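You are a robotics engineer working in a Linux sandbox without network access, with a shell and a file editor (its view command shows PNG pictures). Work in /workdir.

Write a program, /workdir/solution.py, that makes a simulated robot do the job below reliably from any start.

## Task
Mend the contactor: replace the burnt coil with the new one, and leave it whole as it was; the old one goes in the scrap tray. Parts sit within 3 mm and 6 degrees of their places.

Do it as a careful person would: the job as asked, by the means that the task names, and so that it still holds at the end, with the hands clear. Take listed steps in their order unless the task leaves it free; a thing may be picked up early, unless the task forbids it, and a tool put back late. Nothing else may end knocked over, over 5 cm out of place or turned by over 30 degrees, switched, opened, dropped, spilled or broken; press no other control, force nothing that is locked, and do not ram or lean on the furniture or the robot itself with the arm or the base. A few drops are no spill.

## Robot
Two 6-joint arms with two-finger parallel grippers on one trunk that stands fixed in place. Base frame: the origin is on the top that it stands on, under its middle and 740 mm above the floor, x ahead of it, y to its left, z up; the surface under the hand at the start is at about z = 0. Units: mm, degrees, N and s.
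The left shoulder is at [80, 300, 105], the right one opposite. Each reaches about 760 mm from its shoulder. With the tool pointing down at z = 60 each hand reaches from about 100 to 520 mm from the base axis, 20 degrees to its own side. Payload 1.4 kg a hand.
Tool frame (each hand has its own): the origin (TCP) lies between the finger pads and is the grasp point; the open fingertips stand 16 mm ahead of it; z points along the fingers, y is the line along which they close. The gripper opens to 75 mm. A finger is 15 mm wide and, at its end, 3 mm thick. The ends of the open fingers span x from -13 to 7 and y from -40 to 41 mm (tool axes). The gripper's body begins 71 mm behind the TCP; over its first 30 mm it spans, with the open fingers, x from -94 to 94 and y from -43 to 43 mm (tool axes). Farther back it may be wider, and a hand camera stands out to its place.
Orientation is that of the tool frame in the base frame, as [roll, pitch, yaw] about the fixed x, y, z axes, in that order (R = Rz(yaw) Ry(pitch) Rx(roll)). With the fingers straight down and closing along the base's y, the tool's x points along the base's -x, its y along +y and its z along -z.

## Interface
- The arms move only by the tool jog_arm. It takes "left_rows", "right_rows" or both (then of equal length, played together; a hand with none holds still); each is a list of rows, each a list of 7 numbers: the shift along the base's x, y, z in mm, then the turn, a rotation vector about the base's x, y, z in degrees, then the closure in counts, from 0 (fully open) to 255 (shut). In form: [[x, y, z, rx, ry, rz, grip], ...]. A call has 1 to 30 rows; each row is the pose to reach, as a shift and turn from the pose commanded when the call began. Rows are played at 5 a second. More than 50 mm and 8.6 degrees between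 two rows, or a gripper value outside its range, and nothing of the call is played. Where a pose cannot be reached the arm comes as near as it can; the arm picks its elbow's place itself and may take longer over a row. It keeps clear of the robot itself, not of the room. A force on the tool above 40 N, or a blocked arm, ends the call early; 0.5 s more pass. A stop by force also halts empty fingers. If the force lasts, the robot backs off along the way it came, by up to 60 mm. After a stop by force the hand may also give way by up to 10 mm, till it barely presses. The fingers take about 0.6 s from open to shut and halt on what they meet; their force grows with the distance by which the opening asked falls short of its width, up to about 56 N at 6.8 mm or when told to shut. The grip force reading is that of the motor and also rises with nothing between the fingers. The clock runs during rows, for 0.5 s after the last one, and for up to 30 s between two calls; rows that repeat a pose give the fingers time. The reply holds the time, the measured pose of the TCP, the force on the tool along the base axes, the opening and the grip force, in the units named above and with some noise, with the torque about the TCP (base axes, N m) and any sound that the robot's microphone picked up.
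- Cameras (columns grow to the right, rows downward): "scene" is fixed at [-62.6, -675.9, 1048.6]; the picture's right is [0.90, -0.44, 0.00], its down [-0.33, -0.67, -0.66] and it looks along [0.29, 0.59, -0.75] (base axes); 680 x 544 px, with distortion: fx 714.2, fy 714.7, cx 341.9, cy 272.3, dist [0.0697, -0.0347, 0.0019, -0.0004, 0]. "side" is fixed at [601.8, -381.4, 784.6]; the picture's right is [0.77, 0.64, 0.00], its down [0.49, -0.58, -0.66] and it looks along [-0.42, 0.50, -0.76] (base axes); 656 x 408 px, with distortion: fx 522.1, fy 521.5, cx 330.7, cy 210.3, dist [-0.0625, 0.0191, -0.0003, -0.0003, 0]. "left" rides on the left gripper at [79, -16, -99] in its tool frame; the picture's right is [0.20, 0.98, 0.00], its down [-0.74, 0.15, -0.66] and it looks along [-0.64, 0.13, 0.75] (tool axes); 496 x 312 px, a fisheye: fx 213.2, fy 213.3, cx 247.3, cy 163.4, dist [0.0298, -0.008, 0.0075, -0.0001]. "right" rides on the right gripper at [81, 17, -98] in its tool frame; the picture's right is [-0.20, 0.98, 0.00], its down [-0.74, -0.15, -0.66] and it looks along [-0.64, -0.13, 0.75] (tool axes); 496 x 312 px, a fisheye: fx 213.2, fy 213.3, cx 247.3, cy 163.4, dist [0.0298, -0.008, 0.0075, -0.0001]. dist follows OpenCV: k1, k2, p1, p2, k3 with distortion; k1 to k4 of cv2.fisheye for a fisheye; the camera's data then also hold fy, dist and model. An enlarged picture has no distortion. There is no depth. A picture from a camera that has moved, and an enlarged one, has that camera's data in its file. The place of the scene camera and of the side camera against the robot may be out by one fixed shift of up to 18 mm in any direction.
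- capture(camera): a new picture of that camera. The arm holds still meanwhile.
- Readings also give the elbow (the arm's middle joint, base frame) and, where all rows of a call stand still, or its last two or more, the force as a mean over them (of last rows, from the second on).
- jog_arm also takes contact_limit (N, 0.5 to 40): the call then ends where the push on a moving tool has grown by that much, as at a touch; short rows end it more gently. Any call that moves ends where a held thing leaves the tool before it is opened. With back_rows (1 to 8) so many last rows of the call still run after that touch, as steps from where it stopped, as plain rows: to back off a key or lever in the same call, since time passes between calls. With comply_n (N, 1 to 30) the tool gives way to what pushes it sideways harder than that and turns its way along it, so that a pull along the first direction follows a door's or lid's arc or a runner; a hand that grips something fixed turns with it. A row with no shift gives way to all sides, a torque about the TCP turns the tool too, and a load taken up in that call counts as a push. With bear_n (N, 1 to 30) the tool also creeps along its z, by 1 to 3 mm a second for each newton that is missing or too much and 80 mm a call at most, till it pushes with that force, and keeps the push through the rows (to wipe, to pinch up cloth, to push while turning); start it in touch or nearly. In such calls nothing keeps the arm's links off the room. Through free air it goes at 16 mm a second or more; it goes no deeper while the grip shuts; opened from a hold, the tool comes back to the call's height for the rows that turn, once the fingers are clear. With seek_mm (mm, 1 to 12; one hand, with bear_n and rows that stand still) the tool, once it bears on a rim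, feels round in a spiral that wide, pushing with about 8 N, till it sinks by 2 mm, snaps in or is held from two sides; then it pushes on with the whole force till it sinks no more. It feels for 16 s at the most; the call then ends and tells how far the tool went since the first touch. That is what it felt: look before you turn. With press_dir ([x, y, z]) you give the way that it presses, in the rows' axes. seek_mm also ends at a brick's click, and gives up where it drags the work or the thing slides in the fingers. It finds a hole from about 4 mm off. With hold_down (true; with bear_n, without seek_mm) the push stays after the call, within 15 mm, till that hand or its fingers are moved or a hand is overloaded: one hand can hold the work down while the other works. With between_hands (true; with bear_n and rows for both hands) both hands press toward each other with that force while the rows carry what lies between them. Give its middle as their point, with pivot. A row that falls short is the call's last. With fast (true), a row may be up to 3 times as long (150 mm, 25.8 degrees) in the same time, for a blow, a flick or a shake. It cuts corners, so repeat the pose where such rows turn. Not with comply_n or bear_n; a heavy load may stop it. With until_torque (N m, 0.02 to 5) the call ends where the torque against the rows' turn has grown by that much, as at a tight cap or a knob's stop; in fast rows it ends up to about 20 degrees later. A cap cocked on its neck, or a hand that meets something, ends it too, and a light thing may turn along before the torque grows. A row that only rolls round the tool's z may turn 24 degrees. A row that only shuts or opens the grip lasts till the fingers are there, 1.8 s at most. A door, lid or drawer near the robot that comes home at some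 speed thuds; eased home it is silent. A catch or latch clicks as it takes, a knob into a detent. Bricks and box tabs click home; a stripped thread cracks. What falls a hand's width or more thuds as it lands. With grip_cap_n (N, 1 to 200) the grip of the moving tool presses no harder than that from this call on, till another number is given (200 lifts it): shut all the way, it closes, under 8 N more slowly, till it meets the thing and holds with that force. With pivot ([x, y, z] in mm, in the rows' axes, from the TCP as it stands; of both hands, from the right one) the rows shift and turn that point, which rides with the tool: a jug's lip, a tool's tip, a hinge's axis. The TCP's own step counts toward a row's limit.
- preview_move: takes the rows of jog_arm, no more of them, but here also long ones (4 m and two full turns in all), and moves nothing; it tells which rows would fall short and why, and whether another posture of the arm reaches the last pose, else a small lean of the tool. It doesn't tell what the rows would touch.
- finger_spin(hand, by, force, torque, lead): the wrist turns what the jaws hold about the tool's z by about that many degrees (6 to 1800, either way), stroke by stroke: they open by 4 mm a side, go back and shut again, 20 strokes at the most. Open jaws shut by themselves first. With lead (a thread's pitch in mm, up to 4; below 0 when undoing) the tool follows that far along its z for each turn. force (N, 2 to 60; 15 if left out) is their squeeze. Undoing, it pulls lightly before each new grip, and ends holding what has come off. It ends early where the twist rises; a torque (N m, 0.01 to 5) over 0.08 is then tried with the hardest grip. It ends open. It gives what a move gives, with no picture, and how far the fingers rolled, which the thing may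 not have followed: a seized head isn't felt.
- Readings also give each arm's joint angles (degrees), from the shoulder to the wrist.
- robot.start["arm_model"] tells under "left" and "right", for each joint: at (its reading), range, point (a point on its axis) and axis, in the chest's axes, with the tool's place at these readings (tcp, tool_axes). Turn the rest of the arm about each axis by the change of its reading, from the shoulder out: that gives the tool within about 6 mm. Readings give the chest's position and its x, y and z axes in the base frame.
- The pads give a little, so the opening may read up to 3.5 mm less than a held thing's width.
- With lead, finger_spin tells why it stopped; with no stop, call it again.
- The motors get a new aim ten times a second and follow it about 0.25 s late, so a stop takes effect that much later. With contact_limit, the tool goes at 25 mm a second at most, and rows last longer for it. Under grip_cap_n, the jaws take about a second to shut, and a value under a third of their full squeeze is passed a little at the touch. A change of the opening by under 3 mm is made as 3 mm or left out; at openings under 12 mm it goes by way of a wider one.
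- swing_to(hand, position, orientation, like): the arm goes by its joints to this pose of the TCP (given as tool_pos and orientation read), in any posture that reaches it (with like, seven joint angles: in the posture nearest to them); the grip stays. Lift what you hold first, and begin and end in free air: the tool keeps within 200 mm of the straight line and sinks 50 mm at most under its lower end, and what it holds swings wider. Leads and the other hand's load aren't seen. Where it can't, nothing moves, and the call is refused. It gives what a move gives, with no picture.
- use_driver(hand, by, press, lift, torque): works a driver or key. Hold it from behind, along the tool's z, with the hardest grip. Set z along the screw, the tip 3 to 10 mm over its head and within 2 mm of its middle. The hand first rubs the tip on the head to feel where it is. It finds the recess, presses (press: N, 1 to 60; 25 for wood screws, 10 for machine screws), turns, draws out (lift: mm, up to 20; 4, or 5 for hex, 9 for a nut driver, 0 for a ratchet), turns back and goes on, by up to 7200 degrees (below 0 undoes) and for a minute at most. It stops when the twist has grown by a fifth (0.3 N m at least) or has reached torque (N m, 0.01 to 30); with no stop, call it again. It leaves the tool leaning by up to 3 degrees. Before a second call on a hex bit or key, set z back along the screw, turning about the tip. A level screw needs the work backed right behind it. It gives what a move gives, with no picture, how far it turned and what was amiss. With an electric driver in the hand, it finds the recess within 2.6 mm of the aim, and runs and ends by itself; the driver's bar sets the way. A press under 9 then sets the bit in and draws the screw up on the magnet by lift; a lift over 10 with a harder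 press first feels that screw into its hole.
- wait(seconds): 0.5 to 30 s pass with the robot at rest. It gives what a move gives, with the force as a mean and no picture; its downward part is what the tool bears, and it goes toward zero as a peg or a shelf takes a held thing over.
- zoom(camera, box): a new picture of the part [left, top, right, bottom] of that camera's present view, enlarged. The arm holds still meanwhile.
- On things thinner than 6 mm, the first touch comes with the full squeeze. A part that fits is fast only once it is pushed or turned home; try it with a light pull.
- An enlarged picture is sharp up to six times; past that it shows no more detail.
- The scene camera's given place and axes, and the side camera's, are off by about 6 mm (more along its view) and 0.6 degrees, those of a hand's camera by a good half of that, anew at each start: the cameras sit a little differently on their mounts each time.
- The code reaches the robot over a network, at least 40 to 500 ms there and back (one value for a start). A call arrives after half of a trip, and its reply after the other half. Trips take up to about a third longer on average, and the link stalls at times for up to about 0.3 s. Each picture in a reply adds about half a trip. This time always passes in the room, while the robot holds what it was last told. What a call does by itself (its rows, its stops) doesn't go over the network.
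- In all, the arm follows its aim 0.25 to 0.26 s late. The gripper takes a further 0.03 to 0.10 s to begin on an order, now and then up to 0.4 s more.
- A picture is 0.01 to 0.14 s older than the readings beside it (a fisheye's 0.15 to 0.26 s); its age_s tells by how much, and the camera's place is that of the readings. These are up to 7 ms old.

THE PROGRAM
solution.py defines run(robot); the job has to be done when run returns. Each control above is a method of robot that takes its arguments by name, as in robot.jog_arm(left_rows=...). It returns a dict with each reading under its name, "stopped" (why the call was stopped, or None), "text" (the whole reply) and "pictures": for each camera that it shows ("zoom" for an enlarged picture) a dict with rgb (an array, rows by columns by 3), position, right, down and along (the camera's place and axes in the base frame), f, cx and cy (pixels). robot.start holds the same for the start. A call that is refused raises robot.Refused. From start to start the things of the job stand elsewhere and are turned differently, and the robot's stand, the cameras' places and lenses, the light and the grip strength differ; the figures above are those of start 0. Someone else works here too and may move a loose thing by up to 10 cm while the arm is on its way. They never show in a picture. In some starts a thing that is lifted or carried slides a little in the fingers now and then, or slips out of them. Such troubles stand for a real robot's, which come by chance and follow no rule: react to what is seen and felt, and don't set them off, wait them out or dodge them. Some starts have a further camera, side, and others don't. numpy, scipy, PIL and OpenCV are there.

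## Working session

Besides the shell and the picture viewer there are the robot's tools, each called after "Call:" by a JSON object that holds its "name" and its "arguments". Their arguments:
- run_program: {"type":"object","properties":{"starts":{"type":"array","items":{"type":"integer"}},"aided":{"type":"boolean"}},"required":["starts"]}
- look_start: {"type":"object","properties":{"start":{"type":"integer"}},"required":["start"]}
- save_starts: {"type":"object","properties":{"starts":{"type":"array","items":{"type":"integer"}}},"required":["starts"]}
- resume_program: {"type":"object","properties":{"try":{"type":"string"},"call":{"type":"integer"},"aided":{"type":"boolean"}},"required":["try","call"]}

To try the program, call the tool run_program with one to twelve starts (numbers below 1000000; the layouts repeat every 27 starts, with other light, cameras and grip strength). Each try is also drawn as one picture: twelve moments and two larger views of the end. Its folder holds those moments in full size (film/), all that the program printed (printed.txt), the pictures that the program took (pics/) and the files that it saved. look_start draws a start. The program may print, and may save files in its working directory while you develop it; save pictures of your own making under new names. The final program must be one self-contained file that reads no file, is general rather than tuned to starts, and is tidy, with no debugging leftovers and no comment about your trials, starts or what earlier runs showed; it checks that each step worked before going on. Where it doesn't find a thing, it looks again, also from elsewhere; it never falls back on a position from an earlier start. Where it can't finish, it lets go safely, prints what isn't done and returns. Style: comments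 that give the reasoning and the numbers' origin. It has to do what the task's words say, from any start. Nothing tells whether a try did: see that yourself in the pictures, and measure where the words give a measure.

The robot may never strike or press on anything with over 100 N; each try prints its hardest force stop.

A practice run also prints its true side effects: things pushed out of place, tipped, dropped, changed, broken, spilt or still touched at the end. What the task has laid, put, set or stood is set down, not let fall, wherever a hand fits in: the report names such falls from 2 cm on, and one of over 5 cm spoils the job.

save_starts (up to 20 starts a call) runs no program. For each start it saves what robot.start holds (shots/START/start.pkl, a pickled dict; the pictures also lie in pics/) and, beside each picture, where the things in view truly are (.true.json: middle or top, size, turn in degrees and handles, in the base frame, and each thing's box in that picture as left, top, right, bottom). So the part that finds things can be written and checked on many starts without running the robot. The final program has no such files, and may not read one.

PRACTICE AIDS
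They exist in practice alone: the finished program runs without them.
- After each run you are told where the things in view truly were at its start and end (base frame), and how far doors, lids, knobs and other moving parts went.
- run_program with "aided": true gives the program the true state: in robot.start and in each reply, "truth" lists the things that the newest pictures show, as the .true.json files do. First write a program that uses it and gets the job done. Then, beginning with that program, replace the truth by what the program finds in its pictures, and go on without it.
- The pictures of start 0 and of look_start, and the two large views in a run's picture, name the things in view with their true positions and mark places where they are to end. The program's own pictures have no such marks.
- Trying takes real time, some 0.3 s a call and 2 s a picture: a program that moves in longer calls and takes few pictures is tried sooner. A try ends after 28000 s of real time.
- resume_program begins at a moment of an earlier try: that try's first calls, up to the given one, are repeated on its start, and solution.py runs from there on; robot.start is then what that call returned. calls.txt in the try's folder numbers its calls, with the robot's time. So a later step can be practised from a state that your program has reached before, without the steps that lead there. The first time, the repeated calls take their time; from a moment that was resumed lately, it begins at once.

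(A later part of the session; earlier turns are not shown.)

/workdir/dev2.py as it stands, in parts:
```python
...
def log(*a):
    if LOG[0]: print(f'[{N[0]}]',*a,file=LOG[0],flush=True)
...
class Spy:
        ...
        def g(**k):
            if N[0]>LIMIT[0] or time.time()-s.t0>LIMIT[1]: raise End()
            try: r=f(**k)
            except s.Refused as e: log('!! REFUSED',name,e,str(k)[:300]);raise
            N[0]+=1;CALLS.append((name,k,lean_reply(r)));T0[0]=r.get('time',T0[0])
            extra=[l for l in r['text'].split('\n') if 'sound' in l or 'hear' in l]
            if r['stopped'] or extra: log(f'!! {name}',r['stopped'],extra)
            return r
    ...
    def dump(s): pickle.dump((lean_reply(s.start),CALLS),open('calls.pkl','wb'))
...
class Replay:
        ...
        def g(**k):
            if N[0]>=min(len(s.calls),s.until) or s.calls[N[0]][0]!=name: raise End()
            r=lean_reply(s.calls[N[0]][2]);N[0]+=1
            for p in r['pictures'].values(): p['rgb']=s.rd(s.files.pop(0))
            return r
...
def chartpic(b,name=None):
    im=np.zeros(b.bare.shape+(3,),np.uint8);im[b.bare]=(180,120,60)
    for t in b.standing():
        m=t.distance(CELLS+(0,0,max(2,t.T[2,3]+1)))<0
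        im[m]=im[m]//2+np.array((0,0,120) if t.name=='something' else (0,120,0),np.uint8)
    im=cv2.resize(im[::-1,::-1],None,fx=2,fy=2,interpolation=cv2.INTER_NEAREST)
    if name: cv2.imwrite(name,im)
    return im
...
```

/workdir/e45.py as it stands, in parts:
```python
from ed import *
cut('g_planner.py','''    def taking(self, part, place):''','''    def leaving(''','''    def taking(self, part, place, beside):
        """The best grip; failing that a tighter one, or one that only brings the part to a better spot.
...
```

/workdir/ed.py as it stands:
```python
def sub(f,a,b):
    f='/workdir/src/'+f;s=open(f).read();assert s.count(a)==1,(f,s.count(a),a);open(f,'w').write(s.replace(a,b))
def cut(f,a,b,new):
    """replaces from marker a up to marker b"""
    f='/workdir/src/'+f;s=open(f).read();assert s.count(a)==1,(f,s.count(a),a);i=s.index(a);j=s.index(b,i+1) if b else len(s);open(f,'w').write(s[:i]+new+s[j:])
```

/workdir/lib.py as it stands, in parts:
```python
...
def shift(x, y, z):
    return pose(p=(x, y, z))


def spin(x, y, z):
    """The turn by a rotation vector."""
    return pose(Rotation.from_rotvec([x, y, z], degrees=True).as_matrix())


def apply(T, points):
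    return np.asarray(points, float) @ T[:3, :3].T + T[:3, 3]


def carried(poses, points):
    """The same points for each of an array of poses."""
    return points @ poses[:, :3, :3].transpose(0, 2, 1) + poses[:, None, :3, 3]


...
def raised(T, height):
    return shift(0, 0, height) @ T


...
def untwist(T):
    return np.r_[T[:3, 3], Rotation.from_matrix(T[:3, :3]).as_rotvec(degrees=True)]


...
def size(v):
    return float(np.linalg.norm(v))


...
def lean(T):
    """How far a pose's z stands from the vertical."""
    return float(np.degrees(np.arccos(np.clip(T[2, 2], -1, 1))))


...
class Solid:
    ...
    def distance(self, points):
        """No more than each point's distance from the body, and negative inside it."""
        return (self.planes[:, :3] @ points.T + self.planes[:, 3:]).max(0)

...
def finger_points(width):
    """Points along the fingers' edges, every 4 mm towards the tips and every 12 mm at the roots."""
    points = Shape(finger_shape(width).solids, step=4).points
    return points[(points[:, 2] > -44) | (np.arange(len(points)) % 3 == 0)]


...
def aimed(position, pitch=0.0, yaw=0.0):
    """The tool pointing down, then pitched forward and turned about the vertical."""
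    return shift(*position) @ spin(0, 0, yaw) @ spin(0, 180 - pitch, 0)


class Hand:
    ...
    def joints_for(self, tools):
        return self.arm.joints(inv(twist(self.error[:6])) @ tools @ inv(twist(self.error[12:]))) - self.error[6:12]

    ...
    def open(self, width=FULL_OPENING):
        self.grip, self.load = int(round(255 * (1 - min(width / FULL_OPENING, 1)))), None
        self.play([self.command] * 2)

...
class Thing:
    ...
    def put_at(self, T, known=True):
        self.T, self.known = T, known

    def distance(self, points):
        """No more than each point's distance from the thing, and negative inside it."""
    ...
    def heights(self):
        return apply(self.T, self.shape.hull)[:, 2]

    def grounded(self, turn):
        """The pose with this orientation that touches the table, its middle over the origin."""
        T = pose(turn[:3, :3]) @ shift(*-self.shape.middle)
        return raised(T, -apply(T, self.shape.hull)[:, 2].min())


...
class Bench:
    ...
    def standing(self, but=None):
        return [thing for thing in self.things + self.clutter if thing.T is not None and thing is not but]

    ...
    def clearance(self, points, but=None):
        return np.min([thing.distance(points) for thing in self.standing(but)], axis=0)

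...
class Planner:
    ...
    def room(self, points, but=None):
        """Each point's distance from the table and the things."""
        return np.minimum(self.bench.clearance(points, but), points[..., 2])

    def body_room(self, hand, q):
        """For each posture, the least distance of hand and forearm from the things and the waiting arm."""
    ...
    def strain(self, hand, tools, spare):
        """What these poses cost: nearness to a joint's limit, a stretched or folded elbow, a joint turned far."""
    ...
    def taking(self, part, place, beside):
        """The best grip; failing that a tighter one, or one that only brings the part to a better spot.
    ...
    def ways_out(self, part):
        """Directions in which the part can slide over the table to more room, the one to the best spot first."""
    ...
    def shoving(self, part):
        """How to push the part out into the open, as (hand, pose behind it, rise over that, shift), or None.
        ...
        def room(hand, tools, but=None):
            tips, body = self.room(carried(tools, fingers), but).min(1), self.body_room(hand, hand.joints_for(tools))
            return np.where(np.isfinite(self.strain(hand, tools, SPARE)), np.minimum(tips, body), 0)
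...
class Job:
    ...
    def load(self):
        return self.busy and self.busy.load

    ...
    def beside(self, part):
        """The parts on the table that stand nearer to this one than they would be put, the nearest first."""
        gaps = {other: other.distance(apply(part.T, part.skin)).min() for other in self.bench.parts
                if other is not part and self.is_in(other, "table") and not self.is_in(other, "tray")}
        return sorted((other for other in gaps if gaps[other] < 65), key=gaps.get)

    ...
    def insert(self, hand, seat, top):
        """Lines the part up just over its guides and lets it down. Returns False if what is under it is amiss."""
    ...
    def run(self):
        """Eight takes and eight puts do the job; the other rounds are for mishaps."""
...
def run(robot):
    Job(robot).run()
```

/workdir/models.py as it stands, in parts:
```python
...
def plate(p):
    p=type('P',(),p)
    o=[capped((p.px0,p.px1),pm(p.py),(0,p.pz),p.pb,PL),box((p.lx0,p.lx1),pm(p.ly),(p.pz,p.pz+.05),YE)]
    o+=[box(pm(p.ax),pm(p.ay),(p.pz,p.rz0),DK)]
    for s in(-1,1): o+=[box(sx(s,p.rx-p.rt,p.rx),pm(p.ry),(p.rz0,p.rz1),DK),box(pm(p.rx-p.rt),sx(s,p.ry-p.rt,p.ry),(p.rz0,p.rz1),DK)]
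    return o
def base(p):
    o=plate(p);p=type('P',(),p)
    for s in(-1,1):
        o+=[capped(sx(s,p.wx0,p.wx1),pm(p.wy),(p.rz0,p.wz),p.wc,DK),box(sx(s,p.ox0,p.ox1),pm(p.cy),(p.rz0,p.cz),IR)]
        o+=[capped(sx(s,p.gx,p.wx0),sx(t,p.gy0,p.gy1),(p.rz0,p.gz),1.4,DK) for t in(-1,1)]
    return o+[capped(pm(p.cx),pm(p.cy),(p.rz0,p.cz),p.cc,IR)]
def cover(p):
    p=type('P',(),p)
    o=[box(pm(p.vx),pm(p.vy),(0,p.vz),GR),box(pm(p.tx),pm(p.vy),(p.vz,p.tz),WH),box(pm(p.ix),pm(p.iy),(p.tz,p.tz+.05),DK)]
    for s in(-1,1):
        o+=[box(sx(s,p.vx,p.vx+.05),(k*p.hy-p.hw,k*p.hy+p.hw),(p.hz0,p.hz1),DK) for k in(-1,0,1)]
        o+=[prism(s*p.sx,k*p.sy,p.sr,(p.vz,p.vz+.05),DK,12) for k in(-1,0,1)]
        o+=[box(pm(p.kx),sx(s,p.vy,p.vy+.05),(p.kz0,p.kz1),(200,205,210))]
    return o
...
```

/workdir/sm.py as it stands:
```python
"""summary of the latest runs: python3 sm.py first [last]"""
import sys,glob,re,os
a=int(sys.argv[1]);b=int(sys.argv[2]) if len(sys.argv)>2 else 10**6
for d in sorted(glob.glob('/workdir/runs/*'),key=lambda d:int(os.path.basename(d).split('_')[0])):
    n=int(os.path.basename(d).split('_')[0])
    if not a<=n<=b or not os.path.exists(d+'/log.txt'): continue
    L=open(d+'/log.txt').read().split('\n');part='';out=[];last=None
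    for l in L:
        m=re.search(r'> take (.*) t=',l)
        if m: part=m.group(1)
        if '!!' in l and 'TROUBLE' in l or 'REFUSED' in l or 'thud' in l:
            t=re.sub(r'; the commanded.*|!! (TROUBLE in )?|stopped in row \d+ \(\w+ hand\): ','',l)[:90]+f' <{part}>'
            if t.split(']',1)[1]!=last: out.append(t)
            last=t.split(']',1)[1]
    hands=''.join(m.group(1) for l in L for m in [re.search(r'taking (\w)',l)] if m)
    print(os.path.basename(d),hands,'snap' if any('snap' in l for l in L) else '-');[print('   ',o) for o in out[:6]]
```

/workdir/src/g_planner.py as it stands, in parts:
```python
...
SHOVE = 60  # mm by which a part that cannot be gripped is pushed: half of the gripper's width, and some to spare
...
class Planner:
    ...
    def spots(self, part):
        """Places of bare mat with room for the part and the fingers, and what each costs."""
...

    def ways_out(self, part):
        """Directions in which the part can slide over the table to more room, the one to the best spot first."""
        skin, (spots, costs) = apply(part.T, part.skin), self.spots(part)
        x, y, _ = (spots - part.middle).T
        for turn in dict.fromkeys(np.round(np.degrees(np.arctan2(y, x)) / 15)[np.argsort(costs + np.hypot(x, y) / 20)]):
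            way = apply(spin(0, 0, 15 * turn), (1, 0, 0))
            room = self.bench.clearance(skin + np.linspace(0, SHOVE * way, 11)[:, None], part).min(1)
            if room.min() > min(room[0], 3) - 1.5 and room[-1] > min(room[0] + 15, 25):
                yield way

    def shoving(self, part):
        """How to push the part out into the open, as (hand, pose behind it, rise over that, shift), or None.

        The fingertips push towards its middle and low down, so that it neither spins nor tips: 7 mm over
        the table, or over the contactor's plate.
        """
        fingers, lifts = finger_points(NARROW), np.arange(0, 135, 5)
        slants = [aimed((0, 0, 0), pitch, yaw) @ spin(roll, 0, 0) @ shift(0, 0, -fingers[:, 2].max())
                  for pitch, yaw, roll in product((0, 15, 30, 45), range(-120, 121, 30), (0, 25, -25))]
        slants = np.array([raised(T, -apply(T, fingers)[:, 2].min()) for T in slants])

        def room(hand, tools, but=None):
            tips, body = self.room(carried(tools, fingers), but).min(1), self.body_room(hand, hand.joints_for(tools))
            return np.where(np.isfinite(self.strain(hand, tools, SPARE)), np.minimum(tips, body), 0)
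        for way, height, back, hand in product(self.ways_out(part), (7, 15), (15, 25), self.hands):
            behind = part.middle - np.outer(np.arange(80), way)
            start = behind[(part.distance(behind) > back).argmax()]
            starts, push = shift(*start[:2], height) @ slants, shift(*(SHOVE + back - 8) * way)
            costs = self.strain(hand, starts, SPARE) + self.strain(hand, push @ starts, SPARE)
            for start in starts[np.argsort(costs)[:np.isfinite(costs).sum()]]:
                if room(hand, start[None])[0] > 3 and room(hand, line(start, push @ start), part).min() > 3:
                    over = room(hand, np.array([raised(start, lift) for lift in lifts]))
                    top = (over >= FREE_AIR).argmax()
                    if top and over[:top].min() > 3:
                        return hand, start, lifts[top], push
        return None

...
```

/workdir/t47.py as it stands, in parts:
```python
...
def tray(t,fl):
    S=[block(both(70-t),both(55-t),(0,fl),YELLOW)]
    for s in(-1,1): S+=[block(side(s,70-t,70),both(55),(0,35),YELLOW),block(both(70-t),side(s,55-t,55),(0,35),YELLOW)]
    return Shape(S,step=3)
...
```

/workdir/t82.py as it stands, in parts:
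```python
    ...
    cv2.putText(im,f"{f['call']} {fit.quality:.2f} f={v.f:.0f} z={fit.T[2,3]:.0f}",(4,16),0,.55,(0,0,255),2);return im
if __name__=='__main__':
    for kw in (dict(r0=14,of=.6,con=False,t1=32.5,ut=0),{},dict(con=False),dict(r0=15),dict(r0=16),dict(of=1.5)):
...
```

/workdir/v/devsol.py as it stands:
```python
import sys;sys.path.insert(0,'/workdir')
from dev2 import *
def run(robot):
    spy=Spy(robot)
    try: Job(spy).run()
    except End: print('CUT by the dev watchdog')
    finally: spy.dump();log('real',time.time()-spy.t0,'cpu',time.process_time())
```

```bash
cd /workdir && cat > t83.py <<'EOF'
from dev2 import *
import time
d=sys.argv[1]
rb=Replay(d,until=int(sys.argv[2]));j=Job(rb)
try: j.run()
except End: print('ended at',N[0])
b=j.bench
for t in b.standing(): print(t.name,t.known,untwist(t.T).round())
pickle.dump(([(t.T,t.known) for t in b.things],b.bare,b.clutter,[(h.error,h.arm.limits,h.mount) for h in j.hands]),open(f'v/state{d[-3:]}.pkl','wb'))
EOF
(python3 t83.py runs/039_start139 168 > v/o1.txt &  python3 t83.py runs/039_start123 188 > v/o2.txt; wait); cat v/o1.txt v/o2.txt
cat > t84.py <<'EOF'
from dev2 import *
import time
def state(n):
    j=Job(Replay(f'runs/039_start{n}'));b=j.bench
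    th,b.bare,b.clutter,hs=pickle.load(open(f'v/state{n}.pkl','rb'))
    for t,(T,k) in zip(b.things,th): t.put_at(T,k or T is not None)
    for h,(e,l,m) in zip(j.hands,hs): h.error,h.arm.limits,h.mount=e,l,m
    return j
def solve(j,part,place):
    out=[]
    for n in range(3):
        t=time.time();g=j.planner.taking(part,place,j.beside(part));t=time.time()-t
        if g: out.append(f'grip {g[0].name} {g[1].name} ({t:.0f}s)');break
        t2=time.time();s=j.planner.shoving(part);t2=time.time()-t2
        if not s: out.append(f'HOPELESS ({t:.0f}+{t2:.0f}s) ways {len(list(j.planner.ways_out(part)))}');break
        out.append(f'shove {s[0].name} {s[3][:2,3].round()} q={s[0].joints_for(s[1]).round()} ({t:.0f}+{t2:.0f}s)');part.T=s[3]@part.T
    return out
if __name__=='__main__':
    j=state(139);b=j.bench
    b.tray.T=shift(13,-5,0)@b.tray.T@spin(0,0,-8)
    for h in (62,-118):
        b.old.put_at(shift(427,-237,0)@b.old.grounded(spin(0,0,h+90)@spin(90,0,0)))
        print(b.clearance(apply(b.old.T,b.old.skin),b.old).min(),b.old.T[:3,2].round(2),solve(j,b.old,'tray'))
    j=state(123);b=j.bench
    for h in (0,45,90,135):
        b.cover.put_at(shift(118,37,0)@spin(0,0,h)@b.cover.rests[1])
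        print(b.clearance(apply(b.cover.T,b.cover.skin),b.cover).min(),solve(j,b.cover,'seat'))
EOF
python3 t84.py
```

```text
ended at 168
base True [300. -68.   0.   0.   0.   2.]
scrap tray True [ 476. -314.   -1.    1.   -0.  -98.]
leaflet True [502.  20.   0.   0.   0.  -8.]
robot True [-6. -3.  0.  0.  0.  0.]
burnt coil False [ 473. -313.    4.   -1.    1.    0.]
new coil True [243.  84.   0.   0.   1. 111.]
spring True [332.  50.  -0.   0.   0.  31.]
carrier True [ 308. -285.    0.   -0.    1.   -1.]
cover True [ 332. -499.    2.   -0.   -0.  -30.]
something True [0. 0. 0. 0. 0. 0.]
ended at 188
base True [349. -73.   0.   0.   0.  -1.]
scrap tray True [ 313. -215.   -0.   -0.   -0.   91.]
leaflet True [ 582. -192.    0.    0.    0.    0.]
robot True [1. 2. 0. 0. 0. 0.]
burnt coil False [ 309. -216.    5.   -0.    3.    0.]
new coil True [272.  38.   1.   0.   0.  30.]
spring True [358.  50.  -1.   0.  -1.  31.]
carrier True [ 356. -402.   -0.    0.    1.   -0.]
cover True [380. 172.   2.  -0.   0. -30.]
something True [0. 0. 0. 0. 0. 0.]
something True [0. 0. 0. 0. 0. 0.]
4.745258967826885 [0.47 0.88 0.  ] ['HOPELESS (1+2s) ways 3']
4.630251830339716 [-0.47 -0.88  0.  ] ['grip burnt coil right (0s)']
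29.13729138514684 ['grip cover left (0s)']
24.775506557377106 ['grip cover left (0s)']
15.255081805922558 ['grip cover left (5s)']
13.47215822797881 ['grip cover left (5s)']
```

```bash
cd /workdir && cat > t85.py <<'EOF'
from t84 import *
j=state(139);b=j.bench;P=j.planner
b.tray.T=shift(13,-5,0)@b.tray.T@spin(0,0,-8)
part=b.old
part.put_at(shift(427,-237,0)@b.old.grounded(spin(0,0,62+90)@spin(90,0,0)))
cv2.imwrite('v/a.png',cv2.resize(chartpic(b),None,fx=2,fy=2))
fingers=finger_points(NARROW)
ang=list(product((0, 15, 30, 45), range(-120, 121, 30), (0, 25, -25)))
slants = [aimed((0, 0, 0), pitch, yaw) @ spin(roll, 0, 0) @ shift(0, 0, -16) for pitch, yaw, roll in ang]
slants = np.array([raised(T, -apply(T, fingers)[:, 2].min()) for T in slants])
hand=j.hands[1]
for way in P.ways_out(part):
  for height,back in product((7,15),(10,15,25)):
    behind = part.middle - np.outer(np.arange(80), way)
    start = behind[(part.distance(behind) > back).argmax()]
    starts = shift(*start[:2], height) @ slants
    ok=np.isfinite(P.strain(hand,starts,SPARE));tips=P.room(carried(starts,fingers)).min(1);body=P.body_room(hand,hand.joints_for(starts))
    m=np.where(ok,np.minimum(tips,body),-99);k=m.argmax()
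    print(way.round(2),height,back,start.round(),ok.sum(),'tips',tips[ok].max().round(1),'body',body[ok].max().round(1),'best',m[k].round(1),ang[k])
EOF
python3 t85.py
```

```text
[-1.  0.  0.] 7 10 [ 460. -237.   23.] 63 tips -1.7 body 28.8 best -1.7 (0, -30, -25)
[-1.  0.  0.] 7 15 [ 465. -237.   23.] 63 tips -1.4 body 28.1 best -1.8 (15, 0, -25)
[-1.  0.  0.] 7 25 [ 475. -237.   23.] 62 tips -1.6 body 26.7 best -1.7 (15, 0, -25)
[-1.  0.  0.] 15 10 [ 460. -237.   23.] 63 tips -1.6 body 28.8 best -1.6 (30, 60, -25)
[-1.  0.  0.] 15 15 [ 465. -237.   23.] 63 tips -1.4 body 28.1 best -1.7 (15, 30, -25)
[-1.  0.  0.] 15 25 [ 475. -237.   23.] 65 tips -1.5 body 26.7 best -1.7 (15, 0, -25)
[-1. -0.  0.] 7 10 [ 460. -237.   23.] 63 tips -1.7 body 28.8 best -1.7 (0, -30, -25)
[-1. -0.  0.] 7 15 [ 465. -237.   23.] 63 tips -1.4 body 28.1 best -1.8 (15, 0, -25)
[-1. -0.  0.] 7 25 [ 475. -237.   23.] 62 tips -1.6 body 26.7 best -1.7 (15, 0, -25)
[-1. -0.  0.] 15 10 [ 460. -237.   23.] 63 tips -1.6 body 28.8 best -1.6 (30, 60, -25)
[-1. -0.  0.] 15 15 [ 465. -237.   23.] 63 tips -1.4 body 28.1 best -1.7 (15, 30, -25)
[-1. -0.  0.] 15 25 [ 475. -237.   23.] 65 tips -1.5 body 26.7 best -1.7 (15, 0, -25)
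[-0.71 -0.71  0.  ] 7 10 [ 446. -218.   23.] 63 tips -5.6 body 19.0 best -7.8 (0, 0, -25)
[-0.71 -0.71  0.  ] 7 15 [ 450. -214.   23.] 63 tips -3.8 body 15.0 best -5.3 (0, 0, -25)
[-0.71 -0.71  0.  ] 7 25 [ 457. -207.   23.] 63 tips 1.4 body 6.2 best -3.9 (15, 0, -25)
[-0.71 -0.71  0.  ] 15 10 [ 446. -218.   23.] 63 tips -4.1 body 19.0 best -6.3 (30, 30, -25)
[-0.71 -0.71  0.  ] 15 15 [ 450. -214.   23.] 63 tips -3.5 body 15.0 best -3.5 (30, 30, -25)
[-0.71 -0.71  0.  ] 15 25 [ 457. -207.   23.] 64 tips 1.6 body 7.5 best -0.8 (0, -60, -25)
```

View /workdir/v/a.png

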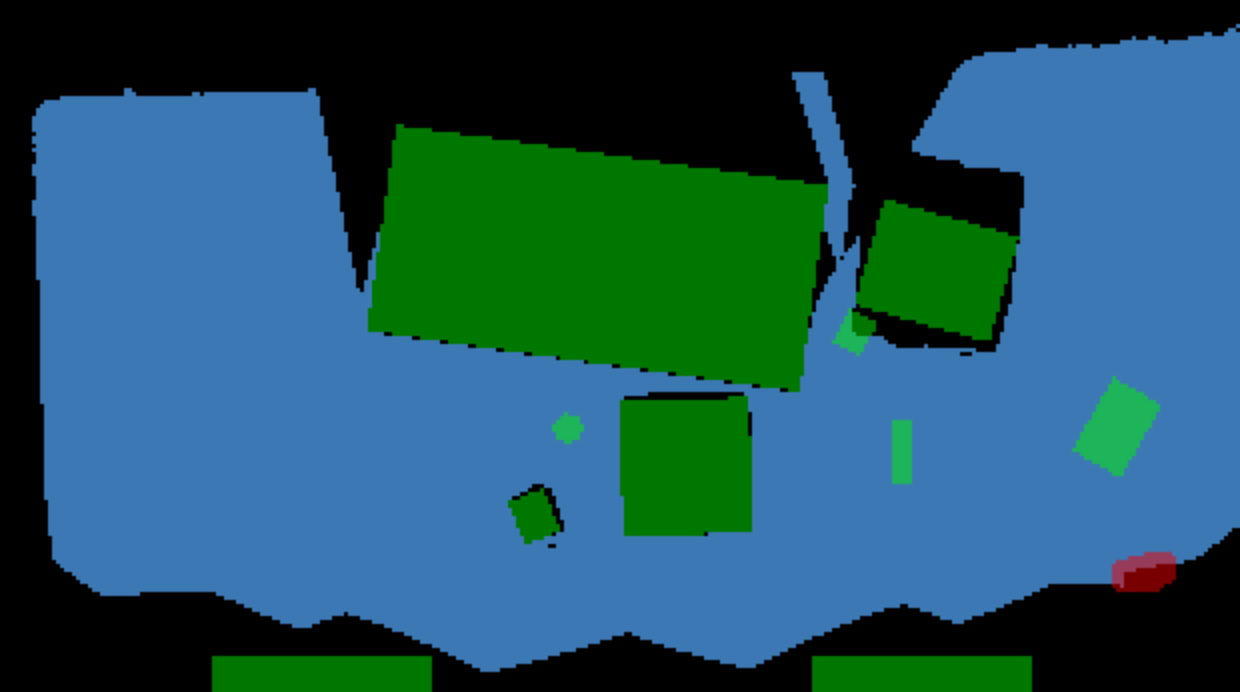

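```bash
cd /workdir && cat > t86.py <<'EOF'
from t84 import *
n=int(sys.argv[1]);count=int(sys.argv[2])
j=state(n);b=j.bench;rng=np.random.default_rng(n)
b.old.put_at(None,False)
res=[]
while len(res)<count:
    part=b.parts[rng.integers(5)];was=part.T,part.known
    rest=part.rests[rng.integers(min(len(part.rests),6))]
    # near the line from the contactor to a spot
    a=rng.uniform(0,2*np.pi);r=rng.uniform(80,300);xy=b.base.T[:2,3]+r*np.array([np.cos(a),np.sin(a)])
    T=shift(*xy,0)@spin(0,0,rng.uniform(0,360))@rest
    gap=b.clearance(apply(T,part.skin),part).min()
    if not(-0.5<gap<12) or xy[0]<110 or xy[0]>520: continue
    part.put_at(T);near=min(b.standing(part),key=lambda t:t.distance(apply(T,part.skin)).min()).name
    o=solve(j,part,'tray' if part is b.old else 'seat')
    res.append(o);print(part.name,xy.round(),f'lean {lean(T):.0f} gap {gap:.0f} {near}:',o,flush=True)
    part.put_at(*was)
print('direct',sum(o[0][0]=='g' for o in res),'shoved',sum(o[0][0]=='s' and o[-1][0]=='g' for o in res),'hopeless',sum(o[-1][0]!='g' for o in res))
EOF
(timeout 560 python3 t86.py 139 50 > v/o1.txt &  timeout 560 python3 t86.py 123 50 > v/o2.txt; wait); grep -hv ": \['grip" v/o1.txt v/o2.txt | cut -c1-230; wc -l v/o1.txt v/o2.txt
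```

```text
burnt coil [ 123. -172.] lean 90 gap 5 robot: ['shove left [ 65. -17.] q=[ 76.  23. 109.  19.  59. -36.] (0+1s)', 'grip burnt coil right (0s)']
carrier [ 395. -303.] lean 0 gap -0 scrap tray: ['HOPELESS (4+9s) ways 10']
cover [365. 197.] lean 90 gap 7 leaflet: ['shove left [-47. -47.] q=[ -2.  24. 103.  46.  68.  28.] (0+1s)', 'grip cover left (1s)']
carrier [ 406. -233.] lean 90 gap 0 scrap tray: ['HOPELESS (0+3s) ways 6']
direct 46 shoved 2 hopeless 2
cover [ 168. -293.] lean 90 gap 8 robot: ['HOPELESS (0+0s) ways 1']
carrier [ 392. -284.] lean 90 gap -0 scrap tray: ['shove right [-17. -65.] q=[ 11.  16. 108.  44. 100.  40.] (2+0s)', 'grip carrier right (0s)']
burnt coil [ 144. -243.] lean 90 gap 10 robot: ['HOPELESS (0+3s) ways 6']
new coil [ 445. -129.] lean 180 gap 5 leaflet: ['HOPELESS (4+0s) ways 0']
carrier [ 348. -315.] lean 90 gap 4 scrap tray: ['shove right [-67. -38.] q=[-0. 25. 96. 58. 91. 30.] (0+4s)', 'grip carrier right (5s)']
direct 45 shoved 2 hopeless 3
  51 v/o1.txt
  51 v/o2.txt
 102 total
```

```bash
cd /workdir && python3 - <<'EOF'
from ed import *
cut('g_planner.py','    def ways_out(self, part):','    def shoving','''    def ways_out(self, part):
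        """Directions in which the part can slide towards a free spot; first those that bring it most room."""
        skin, (x, y, _), rooms = apply(part.T, part.skin), (self.spots(part)[0] - part.middle).T, {}
        for turn in np.unique(np.round(np.degrees(np.arctan2(y, x)) / 15) % 24) * 15:
            way = apply(spin(0, 0, turn), (1, 0, 0))
            room = self.bench.clearance(skin + np.linspace(0, SHOVE * way, 11)[:, None], part).min(1)
            if room.min() > min(room[0], 3) - 2:
                rooms[tuple(way)] = min(room[-1], 40) - size(part.middle + SHOVE * way - self.bench.base.middle) / 10
        return np.array(sorted(rooms, key=rooms.get, reverse=True))

''')
sub('g_planner.py','''        The fingertips push towards its middle and low down, so that it neither spins nor tips: 7 mm over
        the table, or over the contactor's plate.
''','''        The fingertips push towards its middle, so that it does not spin, and as low as they can: over the
        table, over the contactor's plate or, though that may tip it, over the tray's rim.
''')
sub('g_planner.py','''        for way, height, back, hand in product(self.ways_out(part), (7, 15), (15, 25), self.hands):
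''','''        heights = [height for height in (7, 15, 40) if height < part.heights.max() - 4]
        for height, way, back, hand in product(heights, self.ways_out(part), (15, 25), self.hands):
''')
EOF
python3 build.py; (timeout 570 python3 t86.py 139 50 > v/o1.txt &  timeout 570 python3 t86.py 123 50 > v/o2.txt; wait); grep -hv ": \['grip" v/o1.txt v/o2.txt | cut -c1-260; wc -l v/o1.txt v/o2.txt
```

```text
burnt coil [ 123. -172.] lean 90 gap 5 robot: ['shove left [ 58. -34.] q=[ 71.  24. 110.  16.  50. -19.] (0+1s)', 'shove left [ 34. -58.] q=[ 68.  24. 113.   1.  68.   5.] (0+1s)', 'grip carrier right (1s)']
carrier [ 395. -303.] lean 0 gap -0 scrap tray: ['shove right [ 0. 67.] q=[ -9.  15. 110.  47. 100.  48.] (4+3s)', 'grip carrier right (0s)']
cover [365. 197.] lean 90 gap 7 leaflet: ['shove left [-47.  47.] q=[ 31.  30.  90.  63. 121.  88.] (0+1s)', 'grip cover left (1s)']
carrier [ 406. -233.] lean 90 gap 0 scrap tray: ['HOPELESS (0+3s) ways 6']
direct 46 shoved 3 hopeless 1
cover [ 168. -293.] lean 90 gap 8 robot: ['HOPELESS (0+1s) ways 4']
carrier [ 392. -284.] lean 90 gap -0 scrap tray: ['shove right [ -0. -67.] q=[ 21.  34.  85.  68. 114.  23.] (2+0s)', 'grip carrier right (1s)']
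burnt coil [ 144. -243.] lean 90 gap 10 robot: ['HOPELESS (0+4s) ways 9']
new coil [ 445. -129.] lean 180 gap 5 leaflet: ['shove left [-17. -65.] q=[ 37.  42.  77.  28.  56. -42.] (3+0s)', 'grip new coil right (50s)']
carrier [ 348. -315.] lean 90 gap 4 scrap tray: ['shove right [-67. -39.] q=[-0. 25. 96. 58. 91. 30.] (0+2s)', 'grip carrier right (5s)']
direct 45 shoved 3 hopeless 2
  51 v/o1.txt
  51 v/o2.txt
 102 total
```

```bash
cd /workdir && cat > solution.py <<'EOF'
import sys;sys.path.insert(0,'/workdir')
from dev2 import *
_t=Planner.taking;DONE=set()
def taking(self,part,place,beside):
    if place=='seat' and part.name not in DONE and part.heights.min()<7:
        DONE.add(part.name);return None
    return _t(self,part,place,beside)
Planner.taking=taking
def run(robot):
    spy=Spy(robot)
    try: Job(spy).run()
    except End: print('CUT by the dev watchdog')
    finally: spy.dump();log('real',time.time()-spy.t0,'cpu',time.process_time())
EOF
```

```text
(no output)
```

Call:
{"name": "run_program", "arguments": {"starts": [141,142,143,144]}}

```text
start 141: the program ran to its end; ended at 969 s after 503 calls; force stops 0; side effects: none; picture: runs/040_start141/film.png
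truly, at the start (base frame, mm): new coil middle [397.0, 81.0, 16.0], turned 137.0 degrees; contactor cover middle [350.0, -20.0, 69.0], turned -90.0 degrees; scrap tray top [464.0, -309.0, 3.0], turned -48.0 degrees; scrap tray middle [464.0, -309.0, 18.0], turned -48.0 degrees; green coil middle [200.0, -480.0, 25.0], turned 9.0 degrees; leaflet middle [622.0, 51.0, 133.0], turned -89.0 degrees
truly, at the end (base frame, mm): new coil middle [351.0, -20.0, 36.0], turned 90.0 degrees; contactor cover middle [350.0, -20.0, 69.0], turned -90.0 degrees; burnt coil middle [464.0, -305.0, 20.0], turned -87.0 degrees; scrap tray top [464.0, -309.0, 3.0], turned -48.0 degrees; green coil middle [200.0, -480.0, 25.0], turned 9.0 degrees; scrap tray middle [464.0, -309.0, 18.0], turned -48.0 degrees
The contactor is mended, and the burnt coil is in the scrap tray.

start 142: the program ran to its end; ended at 852 s after 433 calls; force stops 0; side effects: none; picture: runs/040_start142/film.png
truly, at the start (base frame, mm): new coil middle [330.0, 143.0, 16.0], turned -21.0 degrees; contactor cover middle [350.0, 30.0, 69.0], turned -90.0 degrees; scrap tray top [377.0, -206.0, 3.0], turned -105.0 degrees; scrap tray middle [377.0, -206.0, 18.0], turned -105.0 degrees; green coil middle [200.0, -430.0, 25.0], turned 9.0 degrees; leaflet middle [598.0, 86.0, 133.0], turned -94.0 degrees
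truly, at the end (base frame, mm): new coil middle [351.0, 29.0, 36.0], turned -90.0 degrees; return spring middle [351.0, 29.0, 58.0], turned -98.0 degrees; contactor cover middle [350.0, 30.0, 69.0], turned -90.0 degrees; burnt coil middle [373.0, -206.0, 20.0], turned -59.0 degrees; scrap tray top [377.0, -206.0, 3.0], turned -105.0 degrees; green coil middle [200.0, -430.0, 25.0], turned 9.0 degrees; scrap tray middle [377.0, -206.0, 18.0], turned -105.0 degrees
The contactor is mended, and the burnt coil is in the scrap tray.

start 143: the program ran to its end; ended at 797 s after 414 calls; force stops 0; side effects: none; picture: runs/040_start143/film.png
truly, at the start (base frame, mm): new coil middle [215.0, 145.0, 16.0], turned 87.0 degrees; contactor cover middle [250.0, 30.0, 69.0], turned -90.0 degrees; scrap tray top [346.0, -267.0, 3.0], turned -77.0 degrees; scrap tray middle [346.0, -267.0, 18.0], turned -77.0 degrees; leaflet middle [486.0, 91.0, 133.0], turned -86.0 degrees; green coil middle [100.0, -430.0, 25.0], turned 9.0 degrees
truly, at the end (base frame, mm): new coil middle [249.0, 31.0, 36.0], turned 90.0 degrees; return spring middle [249.0, 30.0, 58.0], turned -74.0 degrees; contact carrier middle [250.0, 30.0, 79.0], turned -90.0 degrees; contactor cover middle [250.0, 30.0, 69.0], turned -90.0 degrees; burnt coil middle [345.0, -265.0, 20.0], turned -93.0 degrees; scrap tray top [346.0, -267.0, 3.0], turned -77.0 degrees; green coil middle [100.0, -430.0, 25.0], turned 9.0 degrees; scrap tray middle [346.0, -267.0, 18.0], turned -77.0 degrees
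The contactor is mended, and the burnt coil is in the scrap tray.

start 144: the program ran to its end; ended at 779 s after 389 calls; force stops 0; side effects: none; picture: runs/040_start144/film.png
truly, at the start (base frame, mm): new coil middle [206.0, 229.0, 16.0], turned 37.0 degrees; contactor cover middle [250.0, -20.0, 69.0], turned -90.0 degrees; scrap tray top [304.0, -253.0, 3.0], turned -83.0 degrees; scrap tray middle [304.0, -253.0, 18.0], turned -83.0 degrees; leaflet middle [516.0, 13.0, 133.0], turned -87.0 degrees; green coil middle [100.0, -480.0, 25.0], turned 9.0 degrees
truly, at the end (base frame, mm): new coil middle [251.0, -19.0, 36.0], turned 90.0 degrees; return spring middle [251.0, -19.0, 58.0], turned -91.0 degrees; contactor cover middle [250.0, -20.0, 69.0], turned -90.0 degrees; burnt coil middle [302.0, -253.0, 20.0], turned -92.0 degrees; scrap tray top [304.0, -253.0, 3.0], turned -83.0 degrees; green coil middle [100.0, -480.0, 25.0], turned 9.0 degrees; scrap tray middle [304.0, -253.0, 18.0], turned -83.0 degrees
The contactor is mended, and the burnt coil is in the scrap tray.
```

```bash
cd /workdir && cp v/devsol.py solution.py; python3 sm.py 40; for s in 141 143; do grep -A22 "> shove" runs/040_start$s/log.txt | grep -v "fit SPRING\|fit BASE\|route" | cut -c1-170 | head -70; echo; done
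```

```text
040_start143 lllrlllll snap
    [136] carry: the held thing left the tool <spring table>
040_start141 rrrrrrrrrrr snap
    [373] carry: the held thing left the tool <cover seat>
040_start142 lllrrllll snap
040_start144 lrrrllrrl snap
[172] > shove new coil t=353.1
[172]   shoving left q=[ 44.  44.  69.  61. 119.  13.] at [414.  45.  25.] rise 25 by [-47.  47.   0.]
[177]     fit NEW_COIL q=0.96 n=708 f=464 d=[ 1.3 -0.3  0.1  0.2 -0.3  0. ]
[178]   straight l to [415.   44.8  50.4] short [-0.7 -0.6 -1.9  0.2 -0.1 -0.3] F [-2.3  2.4  0. ] w 12.4
[179]   straight l to [415.   44.8  25.4] short [ 0.4 -0.1  1.6 -0.1 -0.3  0.4] F [-1.2  0.9 -0.4] w 12.4
[180]   straight l to [367.7  92.2  25.4] short [-2.7  1.1 -0.6  0.1  0.8 -0. ] F [ 0.  -1.2  0.6] w 12.4
[181]   straight l to [377.1  82.7  25.4] short [-0.6  0.2 -0.6 -0.1  0.2  0. ] F [ 0.3 -0.5  0.2] w 12.4
[182]   rise to 52.3 got 52.6 slack 29.8
[182] > find new coil t=384.9
[182] > pick_out left new coil   t=384.9
[183]     fit NEW_COIL q=0.98 n=716 f=220 d=[ 1.2  1.4  1.   0.3 -0.2  5.2]
[183]     fit NEW_COIL q=0.98 n=716 f=220 d=[-1.2 -1.4  1.  -0.3  0.2  5.2]
[183]     fit NEW_COIL q=0.98 n=716 f=220 d=[ 1.5  1.1  1.   0.3 -0.2 -9.8]
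[183]     fit NEW_COIL q=0.98 n=716 f=220 d=[-1.5 -1.1  1.  -0.3  0.2 -9.8]
[184]     fit NEW_COIL q=0.96 n=713 f=451 d=[ 0.2 -0.3 -0.1  0.  -0.2  0.1]
[184]     fit NEW_COIL q=0.97 n=713 f=451 d=[ 0.  0.  0.  0. -0.  0.]
[184] > take new coil seat t=384.9
[184]   taking right new coil q=[56. 37. 81. 30. 90.  4.] grasp=[ -6.   0.  23.   0. -30.   0.] w=46 (35, 15, 66)
[190]     fit NEW_COIL q=0.97 n=658 f=565 d=[ 1.3  1.4  2.6 -0.3 -0.4  0.1]
--
[226] > shove spring t=458.6
[226]   shoving right q=[-30.  28.  91.  59.  90.  -1.] at [ 330. -481.   23.] rise 25 by [ 0. 67.  0.]
[230]   straight r to [ 330.3 -479.7   48. ] short [ 1.1 -1.5  0.8  0.1 -0.4  0.1] F [-0.6  0.5 -0.7] w 12.5
[231]   straight r to [ 330.3 -479.7   23. ] short [-0.3 -0.7 -0.7  0.1 -0.1  0.1] F [ 1.4 -1.3 -0.3] w 12.5
[232]   straight r to [ 330.3 -412.7   23. ] short [-0.4  0.9 -0.5 -0.   0.3 -0. ] F [-0.6  1.1 -0.1] w 12.5
[233]   straight r to [ 330.3 -426.1   23. ] short [ 0.9  1.7 -0.6  0.1  0.1 -0.1] F [ 0.7 -0.4 -0.9] w 12.5
[234]   rise to 47.1 got 48.7 slack 27.5
[234] > find spring t=482.7
[234] > pick_out right spring   t=482.7
--
[276] > shove carrier t=560.0
[276]   shoving left q=[  38.   11.  126.   72.   48. -106.] at [151. 124.  23.] rise 30 by [ 39. -67.   0.]
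[281]     fit CARRIER q=0.83 n=329 f=618 d=[ -9.4 -11.7   1.3  -0.6   2.8   1.2]
[282]   straight l to [152.3 122.5  52.4] short [-2.6  0.9  0.2  0.1  0.5  0.3] F [ 0.9 -0.1  0.2] w 12.4
[283]   straight l to [152.3 122.5  22.4] short [-0.   0.5 -0.6 -0.2 -0.1 -0.2] F [-1.   1.7 -0.4] w 12.4
[284]   straight l to [190.8  55.8  22.4] short [ 1.6 -3.7 -3.1 -0.5 -0.8 -0.1] F [-3.   1.4  1. ] w 12.4
[285]   straight l to [183.1  69.2  22.4] short [ 1.1 -0.5  2.2 -0.3 -0.   0.3] F [-0.4  1.1  0. ] w 12.4
[286]   rise to 52.2 got 51.9 slack 9.1
[286] > find carrier t=598.5
[286] > pick_out left carrier   t=598.5
[287]     fit CARRIER q=0.38 n=307 f=245 d=[ 10.7 -10.7  -2.6  -0.1   0.1  -3.5]
[287]     fit CARRIER q=0.37 n=305 f=245 d=[-9.7 11.  -2.7 -0.1  0.1 -2.7]
[287]     fit CARRIER q=0.36 n=360 f=245 d=[ 24.  -18.   -1.7  -0.5  -0.2  -6.5]
[287]     fit CARRIER q=0.47 n=531 f=245 d=[-9.4  4.4 -2.9 -0.6  0.8 11.1]
[288]     fit CARRIER q=0.24 n=442 f=814 d=[-1.3  1.3 -1.8 -0.1 -0.9  1. ]
[288]     fit CARRIER q=0.27 n=436 f=814 d=[ 2.8 -1.2  0.1  0.3 -0.3  3.1]
[288]     fit CARRIER q=0.37 n=357 f=245 d=[  7.   21.6 -19.    6.5  -5.8  -4.9]
[288]     fit CARRIER q=0.55 n=527 f=245 d=[ 2.1  4.7 -4.3 10.1  9.1  1.9]
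[288]     fit CARRIER q=0.35 n=320 f=245 d=[  8.7  13.3   2.7   0.9  -5.  -14.5]
[288]     fit CARRIER q=0.49 n=498 f=245 d=[ 3.8 -8.2 -3.8  2.9  6.4  7.5]
[288]     fit CARRIER q=0.32 n=268 f=245 d=[-11.2   7.4  -8.8   3.7   1.7  19.6]
--
[344] > shove cover t=712.4
[344]   shoving right q=[  7.  37.  81.  69.  52. -65.] at [ 413. -198.   25.] rise 10 by [-77.   0.   0.]
[347]     fit COVER q=0.69 n=621 f=214 d=[-3.1 -0.1 -2.9 -0.3 -0.1 -0.4]
[348]   straight r to [ 410.7 -197.4   34.4] short [-0.1  0.6  0.3 -0.1 -0.1 -0.1] F [-0.6  0.  -1.1] w 12.1
[349]   straight r to [ 410.7 -197.4   24.4] short [-0.7 -0.2 -2.1  0.   0.4 -0.1] F [-0.6  0.  -0.2] w 12.1
[350]   straight r to [ 333.7 -197.4   24.4] short [-3.9 -0.3 -2.6 -0.2  1.4 -0.2] F [ 0.4  0.7 -0.7] w 12.0
[351]   straight r to [ 349.1 -197.4   24.4] short [-2.3  0.3 -0.4 -0.1  0.3  0.1] F [ 1.9  0.6 -0.2] w 12.1
[352]   rise to 34.0 got 36.2 slack 26.0
[352] > find cover t=735.1
[352] > pick_out right cover   t=735.1
[353]     fit COVER q=0.35 n=599 f=168 d=[ -8.9  11.2   4.2  -0.3  -0.3 -17.7]
[353]     fit COVER q=0.35 n=604 f=168 d=[  9.  -11.1   4.2   0.3   0.2 -17.5]
[353]     fit COVER q=0.29 n=918 f=168 d=[  4.6  -1.9   4.5   0.3  -0.3 -10.9]
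[353]     fit COVER q=0.29 n=918 f=168 d=[ -4.6   2.    4.5  -0.3   0.3 -10.8]
[353]     fit COVER q=0.31 n=814 f=168 d=[ -0.7 -21.5   4.7  -9.5   3.3 -17.6]
[353]     fit COVER q=0.31 n=607 f=168 d=[ -4.  -12.8  17.3  -3.3  18.2 -16.5]
[353]     fit COVER q=0.29 n=935 f=168 d=[ 14.6  -2.    0.9   6.5 -13.1  -1.9]
[353]     fit COVER q=0.28 n=880 f=168 d=[ 26.6 -24.5  18.9 -11.7 -12.5   1.1]

[173] > shove new coil t=351.8
[173]   shoving left q=[ 41.  13. 116.  65.  61. -54.] at [197. 112.  25.] rise 30 by [34. 58.  0.]
[178]     fit NEW_COIL q=0.98 n=493 f=441 d=[-2.8  1.   0.9  0.3  0.5 -0.1]
[179]   straight l to [195.1 112.5  55.6] short [ 0.3 -0.6  1.1 -0.  -0.1  0.2] F [0.2 0.4 0.8] w 12.0
[180]   straight l to [195.1 112.5  25.6] short [-0.6  0.5 -1.2 -0.   0.1 -0.2] F [-1.1  0.2  1. ] w 12.0
[181]   straight l to [228.6 170.5  25.6] short [ 0.   2.  -1.3  0.2 -0.  -0.3] F [ 0.6 -0.4 -0.1] w 12.0
[182]   straight l to [221.9 158.9  25.6] short [ 1.8 -0.6  0.3 -0.1 -0.   0.1] F [-2.2  1.6  0. ] w 12.0
[183]   rise to 54.5 got 56.2 slack 11.5
[183] > find new coil t=383.4
[183] > pick_out left new coil   t=383.4
[184]     fit NEW_COIL q=0.86 n=655 f=192 d=[ -0.6  -1.6   0.3  -0.5  -0.2 -14.5]
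[184]     fit NEW_COIL q=0.86 n=655 f=192 d=[  0.6   1.6   0.3   0.5   0.2 -14.5]
[184]     fit NEW_COIL q=0.86 n=653 f=192 d=[ 3.4  4.4  0.3 -0.5 -0.3  0.5]
[184]     fit NEW_COIL q=0.86 n=653 f=192 d=[-3.4 -4.4  0.3  0.5  0.3  0.5]
[185]     fit NEW_COIL q=0.86 n=645 f=435 d=[ 0.2 -0.1  0.1  0.2  0.2 -0.2]
[185]     fit NEW_COIL q=0.87 n=645 f=435 d=[-0.  0.  0.  0.  0.  0.]
[185] > take new coil seat t=383.4
[185]   taking left new coil q=[ 21.  15. 117.  68.  82.  22.] grasp=[-2.  0. 27.  0. 20.  0.] w=46 (35, 15, 66)
[188]     fit NEW_COIL q=0.93 n=582 f=634 d=[ 2.2  0.2 -1.1  0.2  0.4 -0.2]
[189]     gap 1.96 0.37
--
[250] > shove spring t=478.1
[250]   shoving left q=[ 35.  24. 100.  59.  87. -54.] at [342. 137.  23.] rise 30 by [-65.  17.   0.]
[254]   straight l to [340.6 136.8  52.7] short [-0.6  0.8 -0.9  0.   0.   0. ] F [-0.4 -1.4  0. ] w 12.2
[255]   straight l to [340.6 136.8  22.7] short [ 1.3 -0.7  0.3 -0.3 -0.4 -0.1] F [-0.5 -0.1 -1.2] w 12.2
[256]   straight l to [275.9 154.1  22.7] short [0.6 0.3 0.3 0.  0.1 0. ] F [ 0.2 -1.  -0.1] w 12.2
[257]   straight l to [288.9 150.6  22.7] short [-1.3  1.9 -0.7  0.   0.2  0.3] F [-0.4  0.6 -0.6] w 12.2
[258]   rise to 53.6 got 55.7 slack 21.9
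[258] > find spring t=501.6
[258] > pick_out left spring   t=501.6
--
[288] > shove carrier t=552.7
[288]   shoving left q=[-49.  24. 103.  65.  65. -20.] at [257. 480.  25.] rise 40 by [ -0. -67.   0.]
[291]     fit CARRIER q=0.81 n=397 f=595 d=[ 0.2  2.3  3.2 -0.  -0.5  0.2]
[292]   straight l to [255.5 480.4  66. ] short [ 0.7 -0.1 -0.4 -0.1 -0.2  0.3] F [-2.5 -2.5 -1. ] w 12.2
[293]   straight l to [255.5 480.4  26. ] short [ 0.4  0.5 -0.3  0.1 -0.  -0.2] F [-0.4  1.3 -0.7] w 12.2
[294]   straight l to [255.5 413.4  26. ] short [ 0.  -2.6 -0.4 -0.6  0.1 -0.1] F [-0.4  1.  -0.5] w 12.2
[295]   straight l to [255.5 426.8  26. ] short [ 1.1  1.7  0.4 -0.1 -0.1 -0.1] F [ 0.4 -0.7 -0.5] w 12.2
[296]   rise to 66.3 got 66.9 slack 19.7
[296] > find carrier t=578.4
[296] > pick_out left carrier   t=578.4
[297]     fit CARRIER q=0.76 n=422 f=321 d=[-0.8 -2.3 -1.7 -0.2  0.8  0.3]
[297]     fit CARRIER q=0.77 n=422 f=321 d=[ 0.8  2.3 -1.7  0.2 -0.8  0.3]
[297]     fit CARRIER q=0.76 n=423 f=321 d=[ 0.4 -2.4 -1.6 -0.5  0.8 30.2]
[297]     fit CARRIER q=0.76 n=423 f=321 d=[-0.4  2.4 -1.6  0.5 -0.8 30.2]
[298]     fit CARRIER q=0.75 n=378 f=637 d=[ 0.4 -0.5  0.5 -0.1 -0.2 -0.1]
[298]     fit CARRIER q=0.76 n=378 f=637 d=[ 0. -0.  0. -0. -0. -0.]
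[298]     fit CARRIER q=0.76 n=423 f=321 d=[-0.5 -2.6 -2.  -0.4  0.5 -0.3]
[298]     fit CARRIER q=0.76 n=423 f=321 d=[ 9.8 11.  -3.  16.3 -9.5 24.7]
[298]     fit CARRIER q=0.76 n=423 f=321 d=[ 0.5 -2.7 -1.8 -0.9  0.5 24.5]
[298]     fit CARRIER q=0.76 n=423 f=321 d=[ 9.4  6.7 -6.  16.7 -9.5 -0.2]
[298]     fit CARRIER q=0.76 n=423 f=321 d=[  0.4  -2.5  -2.    0.    0.6 -25.3]
[298]     fit CARRIER q=0.77 n=424 f=321 d=[ -7.2 -14.5  -5.2 -17.2  10.6 -25.5]
--
[343] > shove cover t=647.6
[343]   shoving right q=[ 29.  24. 103.  62.  50. -70.] at [305. -83.  25.] rise 45 by [-54. -54.   0.]
[348]     fit COVER q=0.83 n=538 f=406 d=[-8.2 -5.3 -0.5  0.7  0.5  3.6]
[349]   straight r to [299.  -81.5  69.5] short [-0.9 -0.  -0.4  0.3 -0.2  0.2] F [1.4 0.  0.3] w 12.0
[350]   straight r to [299.  -81.5  24.5] short [ 0.2 -0.  -0.3 -0.1 -0.   0. ] F [ 0.5  0.1 -1. ] w 12.0
[351]   straight r to [ 244.6 -136.    24.5] short [ 0.1  0.4 -0.3  0.1  0.2 -0. ] F [1.3 0.8 0.6] w 12.0
[352]   straight r to [ 255.5 -125.1   24.5] short [ 0.1  0.6 -0.2  0.1 -0.   0. ] F [ 0.6  0.7 -0.9] w 12.0
[353]   rise to 69.9 got 69.2 slack 17.4
[353] > find cover t=685.4
[353] > pick_out right cover   t=685.4
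[354]     fit COVER q=0.35 n=944 f=211 d=[-10.6 -20.1   6.   -1.1   0.1  22.9]
[354]     fit COVER q=0.36 n=943 f=211 d=[10.9 19.9  6.2  1.  -0.2 22.9]
[354]     fit COVER q=0.28 n=926 f=211 d=[-11.2   9.5  -5.9   0.3   1.   10.8]
[354]     fit COVER q=0.41 n=890 f=211 d=[  2.8 -24.5  -1.8  -0.3   0.    1.2]
[354]     fit COVER q=0.34 n=679 f=211 d=[-13.2   2.6  12.3   1.1  10.4   1.5]
[354]     fit COVER q=0.34 n=661 f=211 d=[ 10.1  10.8  -1.    6.2  -6.4 -15. ]
```

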